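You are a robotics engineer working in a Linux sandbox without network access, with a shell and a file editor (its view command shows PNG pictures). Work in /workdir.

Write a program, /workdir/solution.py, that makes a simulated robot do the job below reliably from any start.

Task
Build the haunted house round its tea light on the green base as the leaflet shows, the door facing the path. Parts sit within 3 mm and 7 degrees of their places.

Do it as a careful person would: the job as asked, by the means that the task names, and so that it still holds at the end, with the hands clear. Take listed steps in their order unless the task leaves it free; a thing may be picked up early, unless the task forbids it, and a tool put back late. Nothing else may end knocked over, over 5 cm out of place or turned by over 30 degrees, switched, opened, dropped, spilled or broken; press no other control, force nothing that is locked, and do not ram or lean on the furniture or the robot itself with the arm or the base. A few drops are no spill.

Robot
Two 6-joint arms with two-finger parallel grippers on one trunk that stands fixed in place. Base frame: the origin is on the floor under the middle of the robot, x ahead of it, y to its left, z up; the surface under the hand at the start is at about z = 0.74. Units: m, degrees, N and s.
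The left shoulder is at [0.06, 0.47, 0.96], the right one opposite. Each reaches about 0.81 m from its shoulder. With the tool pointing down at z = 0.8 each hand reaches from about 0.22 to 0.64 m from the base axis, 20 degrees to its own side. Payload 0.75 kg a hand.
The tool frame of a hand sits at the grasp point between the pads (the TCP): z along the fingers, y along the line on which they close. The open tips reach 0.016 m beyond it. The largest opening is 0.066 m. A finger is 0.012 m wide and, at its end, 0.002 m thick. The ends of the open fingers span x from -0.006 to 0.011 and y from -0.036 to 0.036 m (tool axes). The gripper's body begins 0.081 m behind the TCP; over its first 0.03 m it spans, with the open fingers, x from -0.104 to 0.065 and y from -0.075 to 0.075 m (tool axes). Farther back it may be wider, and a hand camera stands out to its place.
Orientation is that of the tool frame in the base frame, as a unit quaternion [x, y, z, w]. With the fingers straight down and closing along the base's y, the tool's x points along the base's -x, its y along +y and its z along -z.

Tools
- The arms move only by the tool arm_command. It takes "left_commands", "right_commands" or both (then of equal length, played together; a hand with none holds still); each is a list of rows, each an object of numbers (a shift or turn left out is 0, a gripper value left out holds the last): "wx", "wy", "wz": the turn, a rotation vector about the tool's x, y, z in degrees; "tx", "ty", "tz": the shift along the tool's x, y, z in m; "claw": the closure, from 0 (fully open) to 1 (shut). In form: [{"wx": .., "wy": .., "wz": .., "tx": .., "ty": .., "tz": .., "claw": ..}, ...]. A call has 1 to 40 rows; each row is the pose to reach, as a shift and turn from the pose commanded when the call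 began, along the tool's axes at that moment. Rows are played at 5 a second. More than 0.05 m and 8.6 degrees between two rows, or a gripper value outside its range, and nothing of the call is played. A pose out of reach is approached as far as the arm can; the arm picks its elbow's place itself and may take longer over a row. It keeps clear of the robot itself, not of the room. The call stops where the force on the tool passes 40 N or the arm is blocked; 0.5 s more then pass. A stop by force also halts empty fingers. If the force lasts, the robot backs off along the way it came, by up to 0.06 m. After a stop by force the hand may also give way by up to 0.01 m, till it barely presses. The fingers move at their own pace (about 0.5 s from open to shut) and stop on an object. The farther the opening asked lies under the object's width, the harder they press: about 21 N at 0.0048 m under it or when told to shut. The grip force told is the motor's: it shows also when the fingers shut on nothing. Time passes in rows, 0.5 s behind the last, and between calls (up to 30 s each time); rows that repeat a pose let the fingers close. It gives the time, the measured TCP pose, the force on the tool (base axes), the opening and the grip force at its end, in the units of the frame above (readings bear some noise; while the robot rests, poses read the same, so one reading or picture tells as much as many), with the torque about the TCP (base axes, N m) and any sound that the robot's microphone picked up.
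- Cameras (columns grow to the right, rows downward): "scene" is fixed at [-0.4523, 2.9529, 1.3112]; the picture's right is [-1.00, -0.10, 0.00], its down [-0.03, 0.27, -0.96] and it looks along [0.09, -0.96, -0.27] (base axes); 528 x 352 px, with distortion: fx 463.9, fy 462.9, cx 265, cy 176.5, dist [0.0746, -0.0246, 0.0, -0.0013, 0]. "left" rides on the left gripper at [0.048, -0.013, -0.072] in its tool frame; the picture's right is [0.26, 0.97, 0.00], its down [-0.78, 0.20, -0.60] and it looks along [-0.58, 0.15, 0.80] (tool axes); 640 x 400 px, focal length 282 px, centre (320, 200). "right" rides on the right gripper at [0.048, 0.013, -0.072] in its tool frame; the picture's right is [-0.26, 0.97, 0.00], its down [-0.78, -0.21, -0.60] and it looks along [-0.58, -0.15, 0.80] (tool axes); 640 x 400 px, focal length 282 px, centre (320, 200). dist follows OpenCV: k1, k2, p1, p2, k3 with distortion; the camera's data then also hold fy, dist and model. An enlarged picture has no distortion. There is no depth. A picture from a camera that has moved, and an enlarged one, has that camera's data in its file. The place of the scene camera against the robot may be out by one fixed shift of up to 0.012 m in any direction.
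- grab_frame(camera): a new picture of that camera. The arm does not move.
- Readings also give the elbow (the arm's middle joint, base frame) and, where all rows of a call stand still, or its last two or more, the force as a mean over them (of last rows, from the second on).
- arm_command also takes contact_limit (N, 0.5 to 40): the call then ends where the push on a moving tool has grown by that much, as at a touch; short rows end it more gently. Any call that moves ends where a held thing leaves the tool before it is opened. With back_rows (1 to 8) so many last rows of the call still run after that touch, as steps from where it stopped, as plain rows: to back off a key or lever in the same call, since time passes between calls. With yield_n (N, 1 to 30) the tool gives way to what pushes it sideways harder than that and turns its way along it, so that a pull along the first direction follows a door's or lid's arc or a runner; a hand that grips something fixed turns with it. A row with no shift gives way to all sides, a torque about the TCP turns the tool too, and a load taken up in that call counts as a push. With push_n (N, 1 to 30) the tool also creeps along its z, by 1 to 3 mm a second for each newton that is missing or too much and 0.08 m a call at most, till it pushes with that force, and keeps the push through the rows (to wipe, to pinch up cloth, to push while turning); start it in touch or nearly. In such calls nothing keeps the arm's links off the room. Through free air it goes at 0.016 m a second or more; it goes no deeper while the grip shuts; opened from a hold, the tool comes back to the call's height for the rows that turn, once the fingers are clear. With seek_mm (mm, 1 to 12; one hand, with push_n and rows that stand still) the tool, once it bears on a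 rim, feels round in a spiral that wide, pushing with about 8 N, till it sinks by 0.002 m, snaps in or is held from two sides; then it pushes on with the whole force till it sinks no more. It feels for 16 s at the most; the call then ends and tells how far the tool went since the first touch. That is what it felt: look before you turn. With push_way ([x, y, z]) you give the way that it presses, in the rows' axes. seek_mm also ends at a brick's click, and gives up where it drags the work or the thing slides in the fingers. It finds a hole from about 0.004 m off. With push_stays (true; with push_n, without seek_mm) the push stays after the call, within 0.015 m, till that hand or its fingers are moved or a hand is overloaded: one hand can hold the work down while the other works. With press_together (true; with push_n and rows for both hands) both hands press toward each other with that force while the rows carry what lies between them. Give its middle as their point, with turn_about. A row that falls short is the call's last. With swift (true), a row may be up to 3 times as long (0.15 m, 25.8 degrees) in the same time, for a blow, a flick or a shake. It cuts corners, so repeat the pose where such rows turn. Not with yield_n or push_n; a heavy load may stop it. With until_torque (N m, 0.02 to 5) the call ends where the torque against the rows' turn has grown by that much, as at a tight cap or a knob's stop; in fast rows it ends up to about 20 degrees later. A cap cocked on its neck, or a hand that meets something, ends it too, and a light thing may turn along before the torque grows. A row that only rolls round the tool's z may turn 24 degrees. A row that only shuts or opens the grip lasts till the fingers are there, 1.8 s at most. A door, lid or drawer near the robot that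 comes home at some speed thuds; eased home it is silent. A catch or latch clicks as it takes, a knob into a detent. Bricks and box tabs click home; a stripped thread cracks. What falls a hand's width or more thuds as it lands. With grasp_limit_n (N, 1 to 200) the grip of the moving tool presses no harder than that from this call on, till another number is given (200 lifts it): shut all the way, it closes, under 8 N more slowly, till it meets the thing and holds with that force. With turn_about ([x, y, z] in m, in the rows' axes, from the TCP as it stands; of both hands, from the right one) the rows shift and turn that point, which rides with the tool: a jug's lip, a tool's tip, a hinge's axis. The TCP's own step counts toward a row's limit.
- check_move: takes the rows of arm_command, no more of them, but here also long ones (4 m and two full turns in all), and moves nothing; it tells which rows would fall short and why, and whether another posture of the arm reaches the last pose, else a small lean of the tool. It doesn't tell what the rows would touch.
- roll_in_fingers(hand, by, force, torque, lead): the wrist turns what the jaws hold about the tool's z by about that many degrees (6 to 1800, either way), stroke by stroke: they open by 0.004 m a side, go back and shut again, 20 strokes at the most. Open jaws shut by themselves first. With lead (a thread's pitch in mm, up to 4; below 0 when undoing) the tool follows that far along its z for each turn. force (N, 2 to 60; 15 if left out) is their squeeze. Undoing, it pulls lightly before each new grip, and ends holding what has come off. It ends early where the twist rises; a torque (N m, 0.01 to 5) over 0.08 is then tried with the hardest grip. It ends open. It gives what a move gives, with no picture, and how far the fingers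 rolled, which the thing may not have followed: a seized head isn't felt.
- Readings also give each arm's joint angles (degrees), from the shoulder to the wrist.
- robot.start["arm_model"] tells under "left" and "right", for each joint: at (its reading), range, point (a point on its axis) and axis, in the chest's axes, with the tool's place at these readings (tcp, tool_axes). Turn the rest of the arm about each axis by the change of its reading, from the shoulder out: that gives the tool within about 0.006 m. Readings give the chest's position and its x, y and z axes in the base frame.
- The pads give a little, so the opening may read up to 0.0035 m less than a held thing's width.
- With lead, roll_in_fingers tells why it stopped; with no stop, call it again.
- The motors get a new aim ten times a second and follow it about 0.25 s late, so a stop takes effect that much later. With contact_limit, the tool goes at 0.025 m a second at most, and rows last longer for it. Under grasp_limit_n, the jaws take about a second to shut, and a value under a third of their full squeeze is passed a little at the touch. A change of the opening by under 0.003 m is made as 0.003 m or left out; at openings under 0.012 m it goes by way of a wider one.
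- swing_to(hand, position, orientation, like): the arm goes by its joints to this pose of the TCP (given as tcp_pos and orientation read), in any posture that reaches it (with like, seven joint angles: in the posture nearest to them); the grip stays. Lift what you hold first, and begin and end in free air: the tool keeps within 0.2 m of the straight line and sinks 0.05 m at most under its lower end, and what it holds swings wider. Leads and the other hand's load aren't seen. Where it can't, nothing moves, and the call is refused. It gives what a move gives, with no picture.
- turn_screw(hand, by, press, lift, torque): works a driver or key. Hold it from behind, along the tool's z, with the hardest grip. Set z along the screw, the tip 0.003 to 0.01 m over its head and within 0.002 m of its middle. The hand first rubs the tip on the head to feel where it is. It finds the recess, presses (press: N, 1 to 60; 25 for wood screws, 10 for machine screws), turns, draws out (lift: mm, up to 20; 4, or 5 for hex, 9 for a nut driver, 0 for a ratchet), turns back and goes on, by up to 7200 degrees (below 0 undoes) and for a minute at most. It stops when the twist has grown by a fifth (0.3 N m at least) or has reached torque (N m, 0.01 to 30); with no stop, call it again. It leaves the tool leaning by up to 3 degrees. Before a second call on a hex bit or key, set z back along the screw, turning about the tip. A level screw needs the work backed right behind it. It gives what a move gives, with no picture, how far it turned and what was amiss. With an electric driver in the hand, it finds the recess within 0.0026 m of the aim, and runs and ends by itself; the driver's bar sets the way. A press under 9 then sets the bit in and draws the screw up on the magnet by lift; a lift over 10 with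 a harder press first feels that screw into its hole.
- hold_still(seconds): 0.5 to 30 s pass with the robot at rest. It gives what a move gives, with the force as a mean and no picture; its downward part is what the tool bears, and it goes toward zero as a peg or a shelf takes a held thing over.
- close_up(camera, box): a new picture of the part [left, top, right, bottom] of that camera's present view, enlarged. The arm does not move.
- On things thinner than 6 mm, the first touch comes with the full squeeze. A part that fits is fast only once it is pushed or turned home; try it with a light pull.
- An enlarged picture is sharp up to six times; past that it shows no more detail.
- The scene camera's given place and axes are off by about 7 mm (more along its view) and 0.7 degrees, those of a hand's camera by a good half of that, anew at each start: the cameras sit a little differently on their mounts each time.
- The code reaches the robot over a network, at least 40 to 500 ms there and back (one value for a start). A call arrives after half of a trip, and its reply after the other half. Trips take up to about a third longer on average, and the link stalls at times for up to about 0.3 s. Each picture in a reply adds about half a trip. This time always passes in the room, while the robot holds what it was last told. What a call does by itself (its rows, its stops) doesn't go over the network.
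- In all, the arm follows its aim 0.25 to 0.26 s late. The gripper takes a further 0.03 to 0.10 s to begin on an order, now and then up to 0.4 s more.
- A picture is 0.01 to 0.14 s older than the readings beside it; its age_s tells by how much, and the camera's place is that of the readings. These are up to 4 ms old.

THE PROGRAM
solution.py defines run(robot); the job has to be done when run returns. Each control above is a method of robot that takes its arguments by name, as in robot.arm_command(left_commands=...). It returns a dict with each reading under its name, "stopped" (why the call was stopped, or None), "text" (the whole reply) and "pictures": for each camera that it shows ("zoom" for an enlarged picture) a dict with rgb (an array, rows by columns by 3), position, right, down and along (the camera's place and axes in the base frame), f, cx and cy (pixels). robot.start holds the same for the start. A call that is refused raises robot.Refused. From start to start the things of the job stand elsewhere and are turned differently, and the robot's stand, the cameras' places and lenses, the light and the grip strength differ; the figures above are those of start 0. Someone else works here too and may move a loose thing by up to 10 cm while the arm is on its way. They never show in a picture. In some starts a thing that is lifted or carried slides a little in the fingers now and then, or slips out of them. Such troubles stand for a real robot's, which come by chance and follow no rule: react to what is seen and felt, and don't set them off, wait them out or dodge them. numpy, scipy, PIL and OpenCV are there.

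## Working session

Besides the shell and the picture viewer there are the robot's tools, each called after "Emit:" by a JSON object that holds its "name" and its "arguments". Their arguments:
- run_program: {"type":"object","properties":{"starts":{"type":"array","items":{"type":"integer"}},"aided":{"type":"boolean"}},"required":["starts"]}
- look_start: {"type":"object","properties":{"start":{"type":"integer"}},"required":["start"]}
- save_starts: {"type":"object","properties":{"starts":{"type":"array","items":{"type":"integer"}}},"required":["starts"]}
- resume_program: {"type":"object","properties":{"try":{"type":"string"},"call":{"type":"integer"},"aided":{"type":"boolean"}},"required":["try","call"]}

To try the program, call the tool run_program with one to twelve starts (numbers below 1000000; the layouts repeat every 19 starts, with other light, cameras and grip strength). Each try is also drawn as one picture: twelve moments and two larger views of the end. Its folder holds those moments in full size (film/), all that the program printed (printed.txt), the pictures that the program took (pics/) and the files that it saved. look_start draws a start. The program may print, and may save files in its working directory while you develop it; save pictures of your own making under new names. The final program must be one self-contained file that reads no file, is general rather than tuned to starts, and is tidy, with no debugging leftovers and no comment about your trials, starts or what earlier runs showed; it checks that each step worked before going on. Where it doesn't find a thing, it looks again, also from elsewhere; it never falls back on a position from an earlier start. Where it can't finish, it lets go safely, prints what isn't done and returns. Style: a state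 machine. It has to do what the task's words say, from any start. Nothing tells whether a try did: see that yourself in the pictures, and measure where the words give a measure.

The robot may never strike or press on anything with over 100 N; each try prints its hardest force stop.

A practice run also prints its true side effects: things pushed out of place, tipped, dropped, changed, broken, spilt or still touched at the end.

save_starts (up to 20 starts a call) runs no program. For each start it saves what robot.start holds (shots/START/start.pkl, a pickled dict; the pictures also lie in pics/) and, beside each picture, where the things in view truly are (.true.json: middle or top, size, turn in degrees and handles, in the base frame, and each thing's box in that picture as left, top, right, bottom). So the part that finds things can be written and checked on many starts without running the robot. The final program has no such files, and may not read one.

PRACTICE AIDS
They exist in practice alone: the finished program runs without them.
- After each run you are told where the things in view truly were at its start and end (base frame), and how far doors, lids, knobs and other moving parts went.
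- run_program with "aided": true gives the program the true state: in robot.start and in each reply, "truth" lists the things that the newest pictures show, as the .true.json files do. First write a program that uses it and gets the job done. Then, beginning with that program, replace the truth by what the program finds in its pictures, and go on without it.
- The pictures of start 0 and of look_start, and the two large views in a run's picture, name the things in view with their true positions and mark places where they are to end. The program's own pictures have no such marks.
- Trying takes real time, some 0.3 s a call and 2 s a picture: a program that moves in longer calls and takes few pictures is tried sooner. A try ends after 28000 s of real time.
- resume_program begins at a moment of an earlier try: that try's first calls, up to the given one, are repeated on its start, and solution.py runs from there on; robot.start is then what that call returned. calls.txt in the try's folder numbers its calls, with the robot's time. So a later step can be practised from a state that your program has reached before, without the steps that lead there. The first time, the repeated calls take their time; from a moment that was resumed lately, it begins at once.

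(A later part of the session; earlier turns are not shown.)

```bash
cd /workdir; cat src/i_scout.py; cat src/f_arm.py
```

```text
from h_plan import *
#---
# ---------------------------------------------------------------- finding things

class Scout:
    """Finds the things and keeps the room's knowledge of them true."""

    SURE = 5.5                                  # the worth of a fit that needs no closer look

    def __init__(self, room, planner):
        self.room, self.planner = room, planner
        self.refuted = []

    def look(self, arm, points=None, border=0.0):
        return arm.picture(points, border).among([self.room.other(arm), self.room.deck])

    def fit(self, things, pictures, covs, doubt):
        """Fits these things together, each with what it bears without much play."""
        room, fits = self.room, []
        apart = things + [part for part in room.things if part.kind is not POST and part not in room.spare(part.kind)]
        for thing, cov in zip(things, covs):
            views = [picture.among(room.solids(room.stack(thing, apart))) for picture in pictures]
            pose = levelled(thing.pose) if thing.kind in PLATES else thing.pose
            fits.append(Fit(views, room.whole(thing, apart)[0], pose, cov))
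        return fit_surely(fits, doubt)

    def refit(self, thing, picture):
        """Corrects the pose of a thing that stands about where it is thought to; tells if it does."""
        fit = self.limbered(thing, *self.fit([thing], [picture], [level_spread(thing.pose, 4, 4, 0.7, 0.4)], 3 * MM))
        if not fit.good:
            poses = shift(thing.pose[:3, 3]) @ frame(rz(np.radians(np.arange(-45, 46, 7.5))) @ thing.pose[:3, :3])
            view = picture.among(self.room.solids(self.room.stack(thing)))
            fit = self.limbered(thing, find(view, *self.room.whole(thing), poses, 0.02, (10, 10, 0.7, 0.4)))
        if fit.good:
            thing.put(fit.pose)
        return fit.good

    def recheck(self, thing, arm):
        """Looks by this arm, and if need be from elsewhere, whether a thing stands about where
        it is thought to; if not, it is lost."""
        if not self.refit(thing, self.look(arm, thing.points(), 0.03)):
            if not self.refit(thing, self.close_look(thing.points(), self.room.stack(thing), [arm.view().eye])):
                thing.lose()
        return not thing.lost

    def limbered(self, holder, fit):
        """The fit of a holder, made again after finding how the parts lean in its slots."""
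        room = self.room
        parts = [part for part in room.stack(holder) if part.parent is holder and part.seat in room.slots]
        if not parts or fit.share < 0.45:
            return fit
        for part in parts:
            views = [picture.among([Body(room.whole(holder, [part])[0], fit.pose, 0)]) for picture in fit.pictures]
            poses = fit.pose @ part.seat.spot @ frame(rx(np.radians([0, -6, 6])))
            fits = [fit_edges([Fit(views, part.shape, pose, spread((0.7, 0.5, 0.5), (2, 0.7, 0.7)))], 2 * MM)[0] for pose in poses]
            best = max(fits, key=lambda each: each.worth + 0.5 * (each is fits[0]))
            if best.good:
                part.place = inv(fit.pose) @ best.pose
        return fit_edges([Fit(fit.pictures, room.whole(holder)[0], fit.pose, level_spread(fit.pose, 1, 1, 0.7, 0.4))], 2 * MM)[0]

    # ---- lost things

    def match(self, picture, thing, at, rests, window, doubts=(30, 10, 1, 0.5)):
        """The best fit of a thing that lies near this point in one of these ways."""
        kind, (shape, colours) = thing.kind, self.room.whole(thing)
        yaws = np.radians(np.arange(-120, -59, 10) if kind is LEAFLET else np.arange(0, 360, 12))
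        poses = [frame(rz(yaw), at) @ rest for rest in rests
                 for yaw in yaws[:len(yaws) if lean_of(rest) > DEG else len(yaws) // len(kind.turns) + 1]]
        return find(picture, shape, colours, poses, window, doubts)

    def refutals(self, thing, pose):
        """The eye points from which the thing has been looked for there in vain."""
        return [eye for kind, at, eye in self.refuted if kind is thing.kind and norm(at - apply(pose, kind.shape.middle)) < 0.03]

    def candidates(self, thing, pictures):
        """Fits of a lost thing in wide pictures; the best, and the nearest to where it was, come first."""
        room, (shape, colours), found = self.room, self.room.whole(thing), []
        views, places = [picture.among(room.solids()) for picture in pictures], room.places()
        solids = [other for other in room.solids() if other.kind not in PLATES or other.kind.colours[0] in colours]
        fits = [self.match(view, thing, at, thing.kind.rests, 0.5 * shape.radius)
                for picture, view in zip(pictures, views) for at in picture.among(solids).hints(shape, colours, places)]
        if thing.place is not None:
            tops = [apply(plate.pose, 14 * MM * UP) for plate in solids if plate.kind in PLATES and norm((plate.pose - thing.pose)[:2, 3]) < 0.2]
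            fits += [self.match(view, thing, top, [rest], 0.08) for view in views for top in tops if view.sees(top[None])[0]
                     for rest in thing.kind.rests]

        def rank(fit):
            return (0 if thing.place is None else 10 * norm((fit.pose - thing.pose)[:2, 3])) - fit.worth

        for fit in sorted(fits, key=rank):
            new = all(norm(apply(other.pose, shape.middle) - apply(fit.pose, shape.middle)) > 0.015 for other in found)
            if len(found) < 5 and new and len(self.refutals(thing, fit.pose)) < 2:
                views.sort(key=lambda view: view is not fit.pictures[0])
                found += fit_edges([Fit(list(views), shape, fit.pose, level_spread(fit.pose, 5, 5, 1, 0.5))], 3 * MM)
        return sorted(found, key=rank)

    def close_look(self, points, without, used=()):
        """An enlarged picture of these points by the arm that is best placed for it."""
        options = [(*self.planner.lookout(arm, points, (0.22, 0.32, 0.42), without, None, used), arm)
                   for arm in self.room.arms if not arm.load]
        _, posture, arm = max(options, key=lambda option: option[0])
        if posture is not None:
            self.planner.go(arm, posture)
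        return self.look(arm, points, 0.025)

    def confirm(self, thing, pose):
        """Looks closely whether a lost thing lies near this pose, and how."""
        room, kind, (shape, colours) = self.room, thing.kind, self.room.whole(thing)
        middle, used = apply(pose, kind.shape.middle), self.refutals(thing, pose)
        points, ground = Thing(kind, pose).points(), np.r_[middle[:2], apply(pose, shape.corners)[:, 2].min()]
        views = [self.close_look(points, [], used).among(room.solids())]
        fits = [self.match(views[0], thing, ground, [rest], 0.03) for rest in kind.rests]
        fit = self.limbered(thing, max(fits, key=lambda fit: fit.worth + 0.3 * (fit is fits[0])))
        if fit.share < 0.8 and max(fit.tint(colours) for fit in fits) > 0.3:
            views.append(self.close_look(points, [], used + [views[0].eye]).among(room.solids()))
            lying = [fit_edges([Fit(views, shape, fit.pose, level_spread(fit.pose, 5, 5, 1, 0.5))], 3 * MM)[0] for fit in fits]
            leaning = tumble(views, shape, colours, pose) if len(kind.rests) > 1 else []
            leaning = [fit for fit in leaning if apply(fit.pose, shape.corners)[:, 2].min() > TABLE - 3 * MM]
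            fit = max(lying + leaning, key=lambda fit: fit.worth + 0.4 * (fit in lying) - 9 * (fit.tint(colours) < 0.4))
        if fit.good and fit.worth > 1.5 and fit.tint(colours) >= 0.4:
            thing.put(fit.pose)
        else:
            self.refuted.append((kind, middle, views[0].eye))

    def try_seats(self, thing):
        """Looks whether a lost part sits in an empty seat near which it was last, or lies on that."""
        room, last = self.room, thing.pose
        for seat in room.empty(room.slots) + sum(room.steps_left()[:1], []):
            near = norm((seat.pose - last)[:2, 3]) < 0.025
            if thing.lost and near and seat.kind is thing.kind and not seat.support.root.lost:
                thing.settle(seat)
                (seen, _, sits), = self.gauge([thing], [self.close_look(thing.points(), [thing])])
                if not (seen and sits):
                    thing.lose()
                    self.confirm(thing, raised(seat.pose, min(seat.entry, 10 * MM)))

    def seek(self, thing, pictures):
        """Looks for a lost thing in these pictures, and then closely at what resembles it."""
        for fit in self.candidates(thing, pictures)[:2]:
            if thing.lost and fit.worth > self.SURE:
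                thing.put(fit.pose)
            elif thing.lost and fit.worth > -2 and fit.tint(self.room.whole(thing)[1]) > 0.3:
                self.confirm(thing, fit.pose)
        if thing.kind is WALL_RACK and not thing.lost:
            self.find_door(thing)

    def find_door(self, holder):
        """Makes sure, by looks at the walls' faces, at which end of their holder the door wall stands."""
        room, stack, pictures = self.room, self.room.stack(holder), []
        points, edge_on = np.vstack([thing.points(12) for thing in stack]), apply(holder.pose, grid((-0.2, 0, 0.2), [0], [0.22]))
        for _ in range(3):
            pictures.append(self.close_look(points, stack, [*edge_on, *(picture.eye for picture in pictures)]))
            fits = []
            for turn in (0, np.pi):
                with room.supposing():
                    holder.put(holder.pose @ frame(rz(turn)))
                    fits.append(self.limbered(holder, *self.fit([holder], pictures, [level_spread(holder.pose, 4, 4, 0.7, 0.4)], 4 * MM)))
            if abs(fits[0].worth - fits[1].worth) > 2:
                break
        holder.put(max(fits, key=lambda fit: fit.worth).pose)

    def sweep(self, pictures, near=()):
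        """Yields wide pictures: these, or else such as the arms can take at once, and then ever
        new ones of the places that have been seen least, above all near these points."""
        room, used = self.room, []
        arms, places = [arm for arm in room.arms if not arm.load], room.places()[::11] + 0.012 * UP
        places = places[room.gaps(places[:, None], np.zeros(1), room.solids(), False) > 0]
        wanted = np.ones(len(places)) + sum(30 * np.exp(-(norm((places - point)[:, :2]) / 0.15) ** 2) for point in near)
        close, pictures = cdist(places, places) < 0.08, pictures or [self.look(arm) for arm in arms]
        for _ in range(14):
            yield pictures
            for picture in pictures:
                wanted[picture.among(room.solids()).sees(places) & (norm(places - picture.eye) < 0.5)] *= 0.3
            patch, pictures = np.flatnonzero(close[(close @ wanted).argmax()]), []
            for arm in arms:
                merit, posture = self.planner.lookout(arm, places[patch[np.argsort(-wanted[patch])[:30]]], (0.22, 0.3, 0.4), used=used)
                if merit > 0:
                    self.planner.go(arm, posture)
                    pictures.append(self.look(arm))
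                    used = used[-5:] + [pictures[-1].eye]
            wanted[patch] *= 0.3

    # ---- calibration

    def study(self, calibration, picture):
        """Adds the base as this picture shows it to the calibration; tells whether it agrees."""
        base = self.room.base
        poses = base.pose @ frame(rz(np.radians([0, -4, 4, -8, 8])))
        fit = find(picture, BASE.shape, BASE.colours, poses, 0.04, (20, 4, 20, 4))
        agrees = fit.share > 0.78 and fit.count > 100 and calibration.add(picture, fit)
        if agrees:
            base.put(calibration.base)
        return agrees

    def calibrate(self, calibration, arm):
        """Views the base from the postures that tell the most about the arm's errors."""
        room, used, wanted = self.room, [], 5
        while wanted and len(used) < 9:
            corners = apply(room.base.pose, BASE.shape.corners)
            postures = arm.chain.lookouts(corners.mean(0), (0.27, 0.33, 0.4, 0.48), (40, 52, 64, 78))
            postures = [q for q in postures[room.clearance(arm, postures) > 0.05]
                        if not DECK.shape.hides(arm.view(q).eye, corners, 5 * MM).any()]
            posture = max(postures, key=lambda q: calibration.worth(arm.side, q) - 0.5 * np.abs(q - arm.q).max()
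                          - 9 * any(np.abs(q - other).max() < 25 * DEG for other in used))
            used.append(posture)
            self.planner.go(arm, posture)
            wanted -= self.study(calibration, self.look(arm, corners, 0.03))
        self.planner.go(arm, aside(arm))
        return wanted == 0

    # ---- parts in the hand and in the house

    def sight(self, arm, support):
        """Measures what the arm holds, together with a support if given; tells whether each was seen."""
        thing = arm.load
        things = [thing] + [support] * bool(support)
        points = np.vstack([each.points() for each in things])
        pictures = [self.look(arm), self.look(self.room.other(arm), points, 0.012)]
        pad = adjoint(inv(thing.place) @ shift(PAD))
        covs = [pad @ spread((2, 0.7, 2), (0.8, 3, 0.8)) @ pad.T] + [level_spread(each.pose, 3, 2, 0.7, 0.4) for each in things[1:]]
        fits = self.fit(things, pictures, covs, 2.5 * MM)
        if fits[0].share < 0.75:
            slid = self.slid(fits[0], arm.pose @ shift(PAD), covs[0])
            thing.put(slid.pose if slid.good else thing.pose, arm)
        if support and not fits[1].good:
            self.refit(support.root, pictures[1])
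        if min(fit.share for fit in fits) < 0.75:
            fits = self.fit(things, pictures, covs, 2 * MM)
        for each, fit in zip(things, fits):
            if fit.good:
                each.correct(fit.pose)
        return fits[0].good, fits[-1].good or not support

    def slid(self, fit, pad, cov):
        """The best fit of a held part that may have slid and turned between the pads."""
        best = fit
        for x, z, turn in np.r_[grid((0, -4, 4), (0, 4, 9), (0, -9, 9, -20, 20)), grid([0], (0, 6), range(-96, 97, 8))]:
            pose = pad @ frame(ry(turn * DEG), (x * MM, 0, z * MM)) @ inv(pad) @ fit.expected
            if best.share < 0.8:
                best = max(best, *fit_edges([Fit(fit.pictures, fit.shape, pose, cov)], 3 * MM), key=lambda fit: fit.worth)
        return best

    def gauge(self, parts, pictures):
        """For each of these seated parts: whether it is seen, its pose, and whether it sits well."""
        supports = list(dict.fromkeys(part.parent for part in parts))
        for support in supports:
            fit, = self.fit([support], pictures, [level_spread(support.pose, 3, 2, 0.7, 0.4)], 4 * MM)
            if fit.good:
                support.correct(fit.pose)
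            else:
                self.refit(support.root, pictures[-1])
        things = list(dict.fromkeys(supports + parts))
        covs = [spread(3, 3) if thing in parts else level_spread(thing.pose, 3, 2, 0.7, 0.4) for thing in things]
< truncated lines 254-265 >
...     points = np.r_[part.points(), part.parent.points()]
        for more in (2, 1, 0):
            (seen, pose, sits), = self.gauge([part], pictures)
            if seen and sits:
                return True
            if more:
                pictures = pictures + [self.close_look(points, [part], [picture.eye for picture in pictures])]
        if seen:
            part.put(pose)
        else:
            part.lose()
        return False
from e_vis import *
#---
# ---------------------------------------------------------------- calibration

class Calibration:
    """The errors of both arms, found from views of the base."""

    DOUBT = np.r_[np.radians([0.6, 0.6, 0.6, 1.2, 1.2, 3.5]), np.tile(np.repeat([3 * MM, 0.4 * DEG], 3), 2)]
    OWN = {'left': np.arange(18), 'right': np.arange(18, 36)}

    def __init__(self):
        self.forget()

    def forget(self):
        self.views = []                         # (side, joints, base as seen, covariance)
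        self.adopt(np.zeros(36), None, None)

    def adopt(self, errors, base, cov):
        self.errors, self.base, self.cov = errors, base, cov
        self.chains = {side: Chain(side, errors[self.OWN[side]]) for side in SIDES}

    def rates(self, side, q, seen):
        """The base's pose by one view, its derivatives by the unknowns, and which these are."""
        chain = self.chains[side]
        tool, points, axes = chain.links(q)
        pose = tool @ chain.mount @ seen
        J = np.c_[motion(pose, points, axes), adjoint(inv(pose) @ tool), adjoint(inv(pose) @ chain.root)]
        return pose, np.c_[J, -np.eye(6)[:, [0, 1, 5]]], np.r_[self.OWN[side], 36:39]

    def add(self, picture, fit):
        """Takes in a view of the base, unless it disagrees with the others."""
        before = self.errors, self.base, self.cov
        if not self.views:
            self.base = levelled(fit.pose)
        self.views.append((picture.side, picture.q, picture.inward @ fit.pose, fit.cov + picture.jitter(fit.pose)))
        agrees = self.solve() < 30
        if not agrees:
            self.views.pop()
            self.adopt(*before)
        return agrees

    def solve(self):
        """Fits all views together and returns the misfit of the last."""
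        prior = np.r_[np.tile(self.DOUBT, 2) ** -2.0, 1, 1, 1]
        for _ in range(4):
            H, g = np.diag(prior), prior * np.r_[self.errors, 0, 0, 0]
            for side, q, seen, cov in self.views:
                pose, J, used = self.rates(side, q, seen)
                e, W = untwist(inv(self.base) @ pose), np.linalg.inv(cov)
                H[np.ix_(used, used)] += J.T @ W @ J
                g[used] += J.T @ W @ e
            step = -np.linalg.solve(H, g)
            self.adopt(self.errors + step[:36], self.base @ frame(rz(step[38]), (*step[36:38], 0)), np.linalg.inv(H))
        return e @ W @ e

    def worth(self, side, q):
        """How much a view of the base from this posture would tell."""
        chain = self.chains[side]
        _, J, used = self.rates(side, q, inv(chain.tool(q) @ chain.mount) @ self.base)
        return np.linalg.slogdet(J @ self.cov[np.ix_(used, used)] @ J.T + spread(0.3, 0.07))[1]


# ---------------------------------------------------------------- an arm

class Trouble(Exception):
    """A move ended early or can't be made."""


class Arm:
    """One arm. Its frames are true ones, but `aim`, the commanded one, is as the robot reckons."""

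    # How far each joint stays beyond its aim while its angle rises and while it falls.
    LAG = np.radians([[-0.14, 0.35, -0.05, -0.15, -0.21, -0.16], [0.14, 2.4, 0.75, 0.15, 0.21, 0.16]])
    READ = [0, 1, 3, 4, 5, 6]
    berth = 0.03                                # room to be left round it

    def __init__(self, robot, side, calibration):
        self.robot, self.side, self.calibration, self.plain = robot, side, calibration, Chain(side)
        self.signs = np.array([-1, 1, 1, -1, 1, -1]) if side == 'left' else np.ones(6)
        self.note(robot.start)
        self.aim, self.lag = self.plain.tool(self.q), self.LAG
        self.skews = np.zeros((0, 8))
        self.opening, self.white = self.width, np.float32([185, 175, 165])
        self.load, self.doubt = None, 0.0       # what it holds, and how far that may be from where it seems

    def note(self, reply):
        side = self.side
        read = frame(Rotation.from_quat(reply[side + '_orientation']).as_matrix(), reply[side + '_tcp_pos'])
        self.q = self.plain.sharpen(np.radians(reply[side + '_joint angles'])[self.READ] * self.signs, read)
        self.width, self.borne = reply[side + '_width'], reply[side + '_contact_force'][2]

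    @property
    def chain(self):
        return self.calibration.chains[self.side]

    @property
    def pose(self):
        return self.chain.tool(self.q)

    @property
    def shape(self):
        return self.shape_at(self.q)

    def shape_at(self, q):
        tool, points, _ = self.chain.links(q)
        return arm_shape(apply(inv(tool), points[2])).join(finger_shape(self.opening), np.eye(4))

    def balls(self):
        """Balls round the hand and what it holds, in the tool's frame."""
        if not self.load:
            return np.unique(np.r_[hand_balls(self.opening), hand_balls(WIDEST)], axis=0)
        held = self.load.kind.balls
        return np.r_[hand_balls(self.opening), np.c_[apply(self.load.place, held[:, :3]), held[:, 3] + self.doubt]]

    def swing(self, posture):
        """Goes by the joints, which also makes the commanded pose a known one."""
        q, like = posture - self.LAG.mean(0), np.zeros(7)
        self.aim, self.lag = self.plain.tool(q), self.LAG
        like[self.READ] = np.degrees(q) * self.signs
        self.note(self.robot.swing_to(hand=self.side, position=self.aim[:3, 3].tolist(), like=like.tolist(),
                                      orientation=Rotation.from_matrix(self.aim[:3, :3]).as_quat().tolist()))

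    def play(self, aims, opening=None):
        """Commands these poses in turn; an opening of 0 grips, and leaves the fingers as they stop."""
        for first in range(0, len(aims), 40):
            part = aims[first:first + 40]
            values = (untwist(inv(self.aim) @ part) / np.r_[1, 1, 1, DEG, DEG, DEG]).round(7).tolist()
            rows = [dict(zip(('tx', 'ty', 'tz', 'wx', 'wy', 'wz'), v)) for v in values]
            if opening is not None:
                rows = [dict(row, claw=float(np.clip(1 - opening / WIDEST, 0, 1))) for row in rows]
            reply = self.robot.arm_command(**{self.side + '_commands': rows})
            self.note(reply)
            self.aim = part[-1]
            if opening is not None:
                self.opening = opening or self.width + MM
            failed = reply['stopped'] or np.abs(self.q - self.plain.joints(self.aim)).max() > 8 * DEG
            if failed or 'out of reach' in reply['text']:
                self.swing(self.q)
            if failed:
                raise Trouble(reply['stopped'] or 'the arm fell short')
            if self.load and not self.holds():
                raise Trouble(f'the {self.load.kind.name} has slipped out')
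            if self.load and self.width < self.opening - 2 * MM:
                self.opening = self.width + MM

    def holds(self):
        return self.width > max(1.5 * MM, 0.5 * self.opening - MM)

    def grip(self, opening):
        self.play(self.aim[None], opening)

    def relax(self):
        """Aims where the arm is, so that it presses on nothing."""
        self.play(self.plain.tool(np.linspace(self.plain.joints(self.aim), self.q - self.lag.mean(0), 3)[1:]))

    def travel(self, route, pace=0.04, opening=None):
        """Goes through these postures, straight in the joints, aiming off by their lag."""
        corners, q = [self.plain.joints(self.aim)], self.q
        for goal in route:
            lag = np.where(np.abs(goal - q) < 0.1 * DEG, np.clip(q - corners[-1], *self.LAG), np.where(goal > q, *self.LAG))
            corners += [q - lag, goal - lag]
            q = goal
        dense = np.concatenate([np.linspace(a, b, 30) for a, b in zip(corners, corners[1:])])
        frames = self.plain.tool(dense)
        moves = untwist(inv(frames[:-1]) @ frames[1:])
        gone = np.r_[0, np.cumsum(np.maximum(norm(moves[:, :3]) / pace, norm(moves[:, 3:]) / (3.3 * pace)) + 1e-9)]
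        rows = np.arange(1, np.ceil(gone[-1]) + 3)
        speed = np.minimum(np.minimum(rows, rows[::-1]), 3)
        at = np.r_[np.cumsum(speed) / speed.sum(), 1] * gone[-1]
        self.lag = self.LAG
        self.play(self.plain.tool(np.array([np.interp(at, gone, joint) for joint in dense.T]).T), opening)

    def glide(self, goal):
        """Goes slowly and straight to a tool frame close by."""
        here = self.pose
        self.travel(self.chain.joints(here @ twist(np.linspace(0, untwist(inv(here) @ goal), 5)[1:])), 0.012)

    def shift_for(self, tip, goal):
        """The shift of the aim that is likeliest to bring a point of the tool to the goal, given
        the joints' slack, and that the arm strays the more the farther its aim is shifted."""
        best = goal - apply(self.pose, tip)
        aimed = self.plain.joints(shift(best) @ self.aim)
        tool, points, axes = self.plain.links(aimed)
        per_shift = np.linalg.solve(motion(shift(tool[:3, 3]), points, axes), np.eye(6)[:, :3]).T
        offset, near, heading = aimed - best @ per_shift, np.clip(self.q, *(aimed + self.lag)), rz(aimed[0]).T
        tool, points, axes = self.chain.links(near)
        at, astray = apply(tool, tip), unit([[1, 1, 1], [1, -1, -1], [-1, 1, -1], [-1, -1, 1]]) @ heading
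        for spans, counts in (((7, 3, 26), (15, 5, 35)), ((0.8, 0.9, 1), (7, 7, 7))):
            ways = best + MM * grid(*[np.linspace(-a, a, n) for a, n in zip(spans, counts)]) @ heading
            strays = np.sqrt(0.3 * MM * np.minimum(norm(ways) + MM, 7 * MM))
            q = offset + (ways + strays[:, None] * astray[:, None]) @ per_shift
            miss = at + (np.clip(self.q, q + self.lag[0], q + self.lag[1]) - near) @ np.cross(axes, at - points) - goal
            best = ways[((miss ** 2).sum(-1).mean(0) + 0.005 * MM * norm(ways)).argmin()]
        return best

    def slide(self, tip, goal):
        """Brings a point of the tool to the goal without turning the aim, which is the arm's
        quietest way to move, and learns the joints' lag on the way."""
        way, before = self.shift_for(tip, goal), self.q
        rows = int(max(norm(goal - apply(self.pose, tip)) / (5 * MM), norm(way) / 0.04)) + 1
        self.play(shift(np.linspace(0, way, rows + 1)[1:]) @ self.aim)
        lag, moved = self.q - self.plain.joints(self.aim), self.q - before
        self.lag = self.lag + np.where(np.abs(moved) > 0.08 * DEG, (lag - np.where(moved > 0, *self.lag)) / 2, 0)
        self.lag = self.lag + lag - np.clip(lag, *self.lag)

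    def home_in(self, tip, goal, within):
        """Comes down to the goal in ever smaller steps, till the point is that close or is borne."""
        free = self.borne
        for tries in range(10):
            miss = apply(self.pose, tip) - goal
            if max(norm(miss[:2]), abs(miss[2]) / 1.4) < within * max(tries / 4, 1) or self.borne - free > 7:
                break
            self.slide(tip, drawn(frame(self.pose[:3, :3], goal), np.clip(0.4 * miss[2] - 2 * MM, 0, 10 * MM))[:3, 3])

    def lower(self, tip, goal, entry):
        """Lets a point of the tool down to the goal, in small steps near a rim that lies `entry`
        over it, and stops where something bears the tool. Tells the height that is left."""
        miss, free, urge, leeway = apply(self.pose, tip) - goal, self.borne, 0.0, 0.8 * MM
        for _ in range(30):
            over = miss[2] - entry
            inside = over < -2 * MM
            caught = inside or over < -0.7 * MM and norm(miss[:2]) < 2 * MM
            if over > 2 * MM:
                free = self.borne
            bearable = 4 if not caught else 5.5 if miss[2] > 12 * MM else 9
            if miss[2] < 0.8 * MM or self.borne - free > bearable or urge > (6 if caught else 3) * MM:
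                break
            step = min(miss[2], 15 * MM, -2 * over) if inside else max(1.3 * MM, 0.45 * over, over - 12 * MM)
            astray = norm(miss[:2]) > leeway and over > -0.5 * MM and over - step < 1.5 * MM
            if astray:
                step, leeway = max(over - 1.5 * MM, 0), leeway + 0.08 * MM
            self.slide(tip, goal + (miss[2] - step - urge * (not astray)) * UP)
            before, miss = miss, apply(self.pose, tip) - goal
            urge = 0.0 if before[2] - miss[2] > 0.4 * MM else urge + 0.8 * MM * (not astray)
        return miss[2]

    def feel(self):
        """Feels round for the slot on whose rim the held part stands, and pushes the part in."""
        rows, down = [{'tz': 0.0}] * 2, (-self.pose[2, :3]).round(4).tolist()
        self.note(self.robot.arm_command(**{self.side + '_commands': rows}, push_n=8, seek_mm=3, push_way=down))
        self.swing(self.q)

    def view(self, q=None):
        return View(self.chain.tool(self.q if q is None else q), self.chain.mount, finger_shape(self.opening))

    def posture_in(self, data):
        """The posture in which a picture was taken, to which the arm may have crept. The camera's pose
        is given with steady offsets, on the tool and in the room, which are learnt and taken off."""
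        u, _, vt = np.linalg.svd(np.c_[data['right'], data['down'], data['along']])
        read = self.plain.tool(self.q) @ self.plain.mount
        skew = untwist(inv(read) @ frame(u @ vt, data['position'])).reshape(2, 3).T
        self.skews = np.r_[self.skews, np.c_[np.eye(3), read[:3, :3].T, skew]]
        steady = self.skews[-3:, :6] @ np.linalg.lstsq(self.skews[:, :6], self.skews[:, 6:], rcond=0.01)[0]
        return self.plain.sharpen(self.q, read @ twist((skew - steady).T.ravel()) @ inv(self.plain.mount))

    def picture(self, points=None, border=0.0):
        """A new picture, enlarged to these points with a border round them."""
        zoom, view = 1, self.view()
        if points is not None:
            uv = view.project(points)
            pad = border * view.scale(points.mean(0))
            low, high = np.clip([uv.min(0) - pad, uv.max(0) + pad], 0, view.size)
            zoom = min(*view.size / np.maximum(high - low, 1), 5, 3.3 / MM / view.scale(points.mean(0)))
        if zoom < 1.2:
            data = self.robot.grab_frame(camera=self.side)['pictures'][self.side]
        else:
            half = view.size / zoom / 2
            middle = np.clip((low + high) / 2, half, view.size - half)
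            box = np.r_[middle - half, middle + half].round().astype(int).tolist()
            data = self.robot.close_up(camera=self.side, box=box)['pictures']['zoom']
        q = self.posture_in(data)
        picture = Picture(data, self.side, q, self.chain.tool(q), self.chain.mount, view.fingers, self.white)
        self.white = picture.white
        return picture
```

```bash
cd /workdir; cat src/b_shape.py; cat tools/t42.py; export OMP_NUM_THREADS=1; time python tools/t42.py 29:139 2>&1 | tail -60
```

```text
from a_geo import *
#---
# ---------------------------------------------------------------- shapes

def rect(w, d, x=0.0, y=0.0, r=0.0, n=5):
    """The outline of a rectangle about (x, y), with corners of n points rounded by r."""
    out = []
    for k, (sx, sy) in enumerate([(1, 1), (-1, 1), (-1, -1), (1, -1)]):
        for a in (k + np.linspace(0, 1, n if r else 1)) * np.pi / 2:
            out.append([x + sx * (w / 2 - r) + r * np.cos(a), y + sy * (d / 2 - r) + r * np.sin(a)])
    return np.array(out)


def circle(r, x=0.0, y=0.0, n=32):
    a = np.arange(n) * 2 * np.pi / n
    return np.c_[x + r * np.cos(a), y + r * np.sin(a)]


def arch(w, bottom, top, x=0.0):
    bow = circle(w / 2, x, top - w / 2, 20)[:11]
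    return np.vstack([[x + w / 2, bottom], bow, [x - w / 2, bottom]])


def mirrored(half):
    """An outline from its right half, listed from the bottom up."""
    half = np.array(half, float)
    return np.vstack([half, half[half[:, 0] > 0][::-1] * [-1, 1]])


def level(outline, z):
    return np.c_[outline, np.full(len(outline), float(z))]


def upright(outline, y):
    return np.c_[outline[:, 0], np.full(len(outline), float(y)), outline[:, 1]]


def area_normal(ring):
    return unit(np.cross(ring, np.roll(ring, -1, 0)).sum(0))


class Shape:
    """A body as edges to find in pictures and as convex lumps that hide and collide."""

    def __init__(self):
        self.edges = np.zeros((0, 4, 3))        # two ends and the normals of the two faces
        self.marked = np.zeros(0, bool)         # shows even where it is no outline
        self.lumps = []                         # corners of each
        self.planes, self.starts = np.zeros((0, 4)), []

    def add_edges(self, a, b, n1, n2, marked=None):
        rows = np.stack(np.broadcast_arrays(a * MM, b * MM, n1, n2), 1)
        if marked is None:
            marked = (rows[:, 2] * rows[:, 3]).sum(1) < np.cos(35 * DEG)
        self.edges = np.concatenate([self.edges, rows])
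        self.marked = np.r_[self.marked, np.broadcast_to(marked, len(rows))]

    def add_lumps(self, lumps, planes, starts):
        self.starts += [len(self.planes) + k for k in starts]
        self.planes = np.vstack([self.planes, planes])
        self.lumps += lumps
        self.corners = np.vstack(self.lumps)
        self.low, self.high = self.corners.min(0), self.corners.max(0)
        self.middle = (self.low + self.high) / 2
        self.radius = norm(self.corners - self.middle).max()
        return self

    def lump(self, *rings):
        points = np.vstack(rings) * MM
        hull = ConvexHull(points)
        box = np.r_[np.c_[np.eye(3), -points.max(0)], np.c_[-np.eye(3), points.min(0)]]
        planes = np.unique(np.r_[hull.equations, box].round(6), axis=0)
        return self.add_lumps([points[hull.vertices]], planes, [0])

    def loft(self, *rings, ends=(True, True), marked=None, convex=True):
        """The body through these outlines, which follow each other along their normal."""
        rings = np.array(rings)
        if area_normal(rings[0]) @ (rings[-1].mean(0) - rings[0].mean(0)) < 0:
            rings = rings[:, ::-1]
        ahead = np.roll(rings, -1, 1)
        sides = unit(np.cross(ahead[:-1] - rings[1:], ahead[1:] - rings[:-1]))
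        faces = [-area_normal(rings[0])] + list(sides) + [area_normal(rings[-1])]
        for k in range(len(rings)):
            if (k > 0 or ends[0]) and (k < len(rings) - 1 or ends[1]):
                self.add_edges(rings[k], ahead[k], faces[k], faces[k + 1], marked)
        for k, side in enumerate(sides):
            self.add_edges(rings[k], rings[k + 1], side, np.roll(side, 1, 0), marked)
        return self.lump(*rings) if convex else self

    def cutout(self, outline, thickness):
        """A flat figure that stands in the x-z plane."""
        front, back = upright(outline, -thickness / 2), upright(outline, thickness / 2)
        self.loft(front, back, convex=False)
        for corners in Delaunay(outline).simplices:
            middle = tuple(outline[corners].mean(0))
            if cv2.pointPolygonTest(outline.astype(np.float32), middle, True) > 0.05:
                self.lump(front[corners], back[corners])
        return self

    def mark(self, ring, normal=UP, closed=True):
        """An outline on a face: paint, or the rim of a socket."""
        a, b = (ring, np.roll(ring, -1, 0)) if closed else (ring[:-1], ring[1:])
        self.add_edges(a, b, normal, normal, True)
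        return self

    def mark_faces(self, outline, y, turn=0.0, closed=True):
        """The same outline on the front and on the back."""
        for k in (-1, 1):
            self.mark(upright(outline, k * y) @ rz(turn).T, k * rz(turn)[:, 1], closed)
        return self

    def join(self, other, pose):
        """Takes in another shape that stands at this pose."""
        edges = other.edges @ pose[:3, :3].T
        edges[:, :2] += pose[:3, 3]
        self.edges, self.marked = np.r_[self.edges, edges], np.r_[self.marked, other.marked]
        return self.add_lumps([apply(pose, c) for c in other.lumps], other.planes @ inv(pose), other.starts)

    def clearance(self, points, enough=0.06):
        """About how far these points lie outside the body, exactly only up to `enough`."""
        gap = functools.reduce(np.maximum, (np.abs(points - self.middle) - (self.high - self.middle)).T).T
        near = gap < enough
        if near.any():
            each = np.split(self.planes[:, :3] @ points[near].T + self.planes[:, 3:], self.starts[1:])
            gap[near] = np.min([lump.max(0) for lump in each], 0)
        return gap

    def hides(self, eye, points, margin):
        """Which points lie behind the body, grown by margin, as seen from eye."""
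        rays = points - eye
        nearest = np.clip(rays @ (self.middle - eye) / (rays * rays).sum(1), 0, 1)
        hidden = norm(eye + nearest[:, None] * rays - self.middle) < self.radius + 2 * abs(margin)
        if hidden.any():
            rate = rays[hidden] @ self.planes[:, :3].T
            rate[np.abs(rate) < 1e-12] = 1e-12
            t = (margin - self.planes[:, :3] @ eye - self.planes[:, 3]) / rate
            enter = np.maximum.reduceat(np.where(rate < 0, t, 0.0), self.starts, 1)
            leave = np.minimum.reduceat(np.where(rate > 0, t, 1.0), self.starts, 1)
            hidden[hidden] = (np.maximum(enter, 0) < np.minimum(leave, 1)).any(1)
        return hidden

    def filling(self, step):
        """Points of a grid of about that step which lie in the body."""
        counts = np.ceil((self.high - self.low) / step).astype(int)
        points = grid(*[np.linspace(a, b, 2 * n + 1)[1::2] for a, b, n in zip(self.low, self.high, counts)])
        return points[self.clearance(points) < 0]
"""t42.py run:start[:from:to] ...: recorded fits against those of the current source"""
from fs import *
import time
for a in sys.argv[1:]:
    run,n,*r=map(int,a.split(':')); E,pics,cal=fdata(run,n); k=0; T=0; low=0
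    for e in E:
        if r and not r[0]<=e['call']<=r[1]: continue
        b,things,P=fscene(e,pics); t=time.time(); F=b.scout.fit(things,P,e['covs'],e['doubt']); T+=time.time()-t; k+=1
        ch=[(f,o) for f,o in zip(F,e['out'])]
        diff=max(norm(untwist(inv(o[0])@f.pose)[:3]) for f,o in ch); lo=min(f.share for f in F if f.count>30) if any(f.count>30 for f in F) else 0
        if diff>0.7*MM or lo<float(os.environ.get('LOW',0)):
            print(n,e['call'],e['caller'],' | '.join(f"{t.kind.name[:6]} s{o[1]:.2f}>{f.share:.2f} n{f.count} {v(untwist(inv(o[0])@f.pose)[:3])}" for t,(f,o) in list(zip(things,ch))[:3]))
    print(n,k,'fits',round(T/k,2),'s each')
Traceback (most recent call last):
  File "/workdir/tools/t42.py", line 8, in <module>
    b,things,P=fscene(e,pics); t=time.time(); F=b.scout.fit(things,P,e['covs'],e['doubt']); T+=time.time()-t; k+=1
               ~~~~~~^^^^^^^^
  File "/workdir/tools/fs.py", line 12, in fscene
    p=Picture(dict(rgb=np.array(Image.open(d['file']).convert('RGB')),f=d['f'],cx=d['centre'][0]+.5,cy=d['centre'][1]+.5),a.side,a.q,a.pose,a.chain.mount,finger_shape(a.opening),d['white']); p.call=c
                                ~~~~~~~~~~^^^^^^^^^^^
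FileNotFoundError: [Errno 2] No such file or directory: '../runs/029_start139/pics/061_zoom.png'
real	0m1.152s
user	0m1.067s
sys	0m0.083s
```

```bash
cd /workdir/tools; export OMP_NUM_THREADS=1; cat fs.py; time python t42.py 29:139 2>&1 | tail -40; cat t41.py
```

```text
"""rebuild Scout.fit calls from fits.py's data with the current source"""
from rp import *
import j_build as M
from j_build import *
def fdata(run,n): return pickle.load(open(f'/workdir/tools/data/f_{run}_{n}.pkl','rb'))
_st=pickle.load(open('/workdir/shots/0/start.pkl','rb'))
def fscene(e,pics,errors=None):
    class R: start=_st; Refused=KeyError
    b=Builder(R); room=b.room; b.calibration.adopt(e['errors'] if errors is None else errors,None,None); arms={a.side:a for a in room.arms}; P=[]
    for c in e['pics']:
        d=pics[c]; a=arms[d['side']]; o=room.other(a); a.q,a.opening,o.q,o.opening=d['q'],d['opening'],d['oq'],d['oopening']
        p=Picture(dict(rgb=np.array(Image.open(d['file']).convert('RGB')),f=d['f'],cx=d['centre'][0]+.5,cy=d['centre'][1]+.5),a.side,a.q,a.pose,a.chain.mount,finger_shape(a.opening),d['white']); p.call=c
        P.append(p.among([o,room.deck]))
    for a,q,w in zip(room.arms,e['q'],e['opening']): a.q,a.opening=q,w
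    for t,(name,lost,place,parent) in zip(room.things,e['things']):
        t.lost,t.place,t.parent=lost,place,(None if parent is None else arms[parent] if isinstance(parent,str) else room.things[parent])
        if isinstance(parent,str): arms[parent].load=t
        t.seat=next((s for s in room.slots+sum(room.steps,[]) if s.support is t.parent and s.kind is t.kind and norm((s.spot-t.place)[:3,3])<0.004),None)
    return b,[room.things[i] for i in e['which']],P
def v(a,k=1000): return '['+' '.join(f'{x*k:.1f}' for x in a)+']'
def fs(f,ref=None):
    d=untwist(inv(f.expected if ref is None else ref)@f.pose); return f's{f.share:.2f} n{f.count} d{v(d[:3])}{v(d[3:],1/DEG)}'
def draw(fits,text=''):
    ims=[]
    for k,p in enumerate(fits[0].pictures):
        im=None
        for i,f in enumerate(fits):
            q=f.pictures[k]; im=(q.rgb if im is None else im).copy(); pose=getattr(f,'seen',[f.pose]*9)[k]
            for u,w in q.project(apply(pose,q.edge_points(f.shape,pose,4)[0])): im[int(round(w)),int(round(u))]=[(255,0,255),(0,255,255),(255,255,0)][i%3]
        im=np.ascontiguousarray(im[::-1,::-1]); cv2.putText(im,f'{text} {p.call} {p.side}',(4,16),0,0.55,(0,255,0),2); ims.append(im)
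    return ims
139 39 fits 0.56 s each
from fs import *
ims=[]
for a in sys.argv[1:]:
    run,n,call=map(int,a.split(':')); E,pics,cal=fdata(run,n); e=[e for e in E if e['call']==call][-1]
    b,things,P=fscene(e,pics); F=b.scout.fit(things,P,e['covs'],e['doubt']); print(a,e['caller'],[fs(f) for f in F])
    for k,p in enumerate(P):
        f=b.scout.fit(things,[p],e['covs'],4*MM); print('   alone',p.call,p.side,(p.q/DEG).round(),[fs(x) for x in f])
    ims+=draw(F,str(n))
sheet(ims,2)
real	0m25.104s
user	0m23.622s
sys	0m1.471s
```

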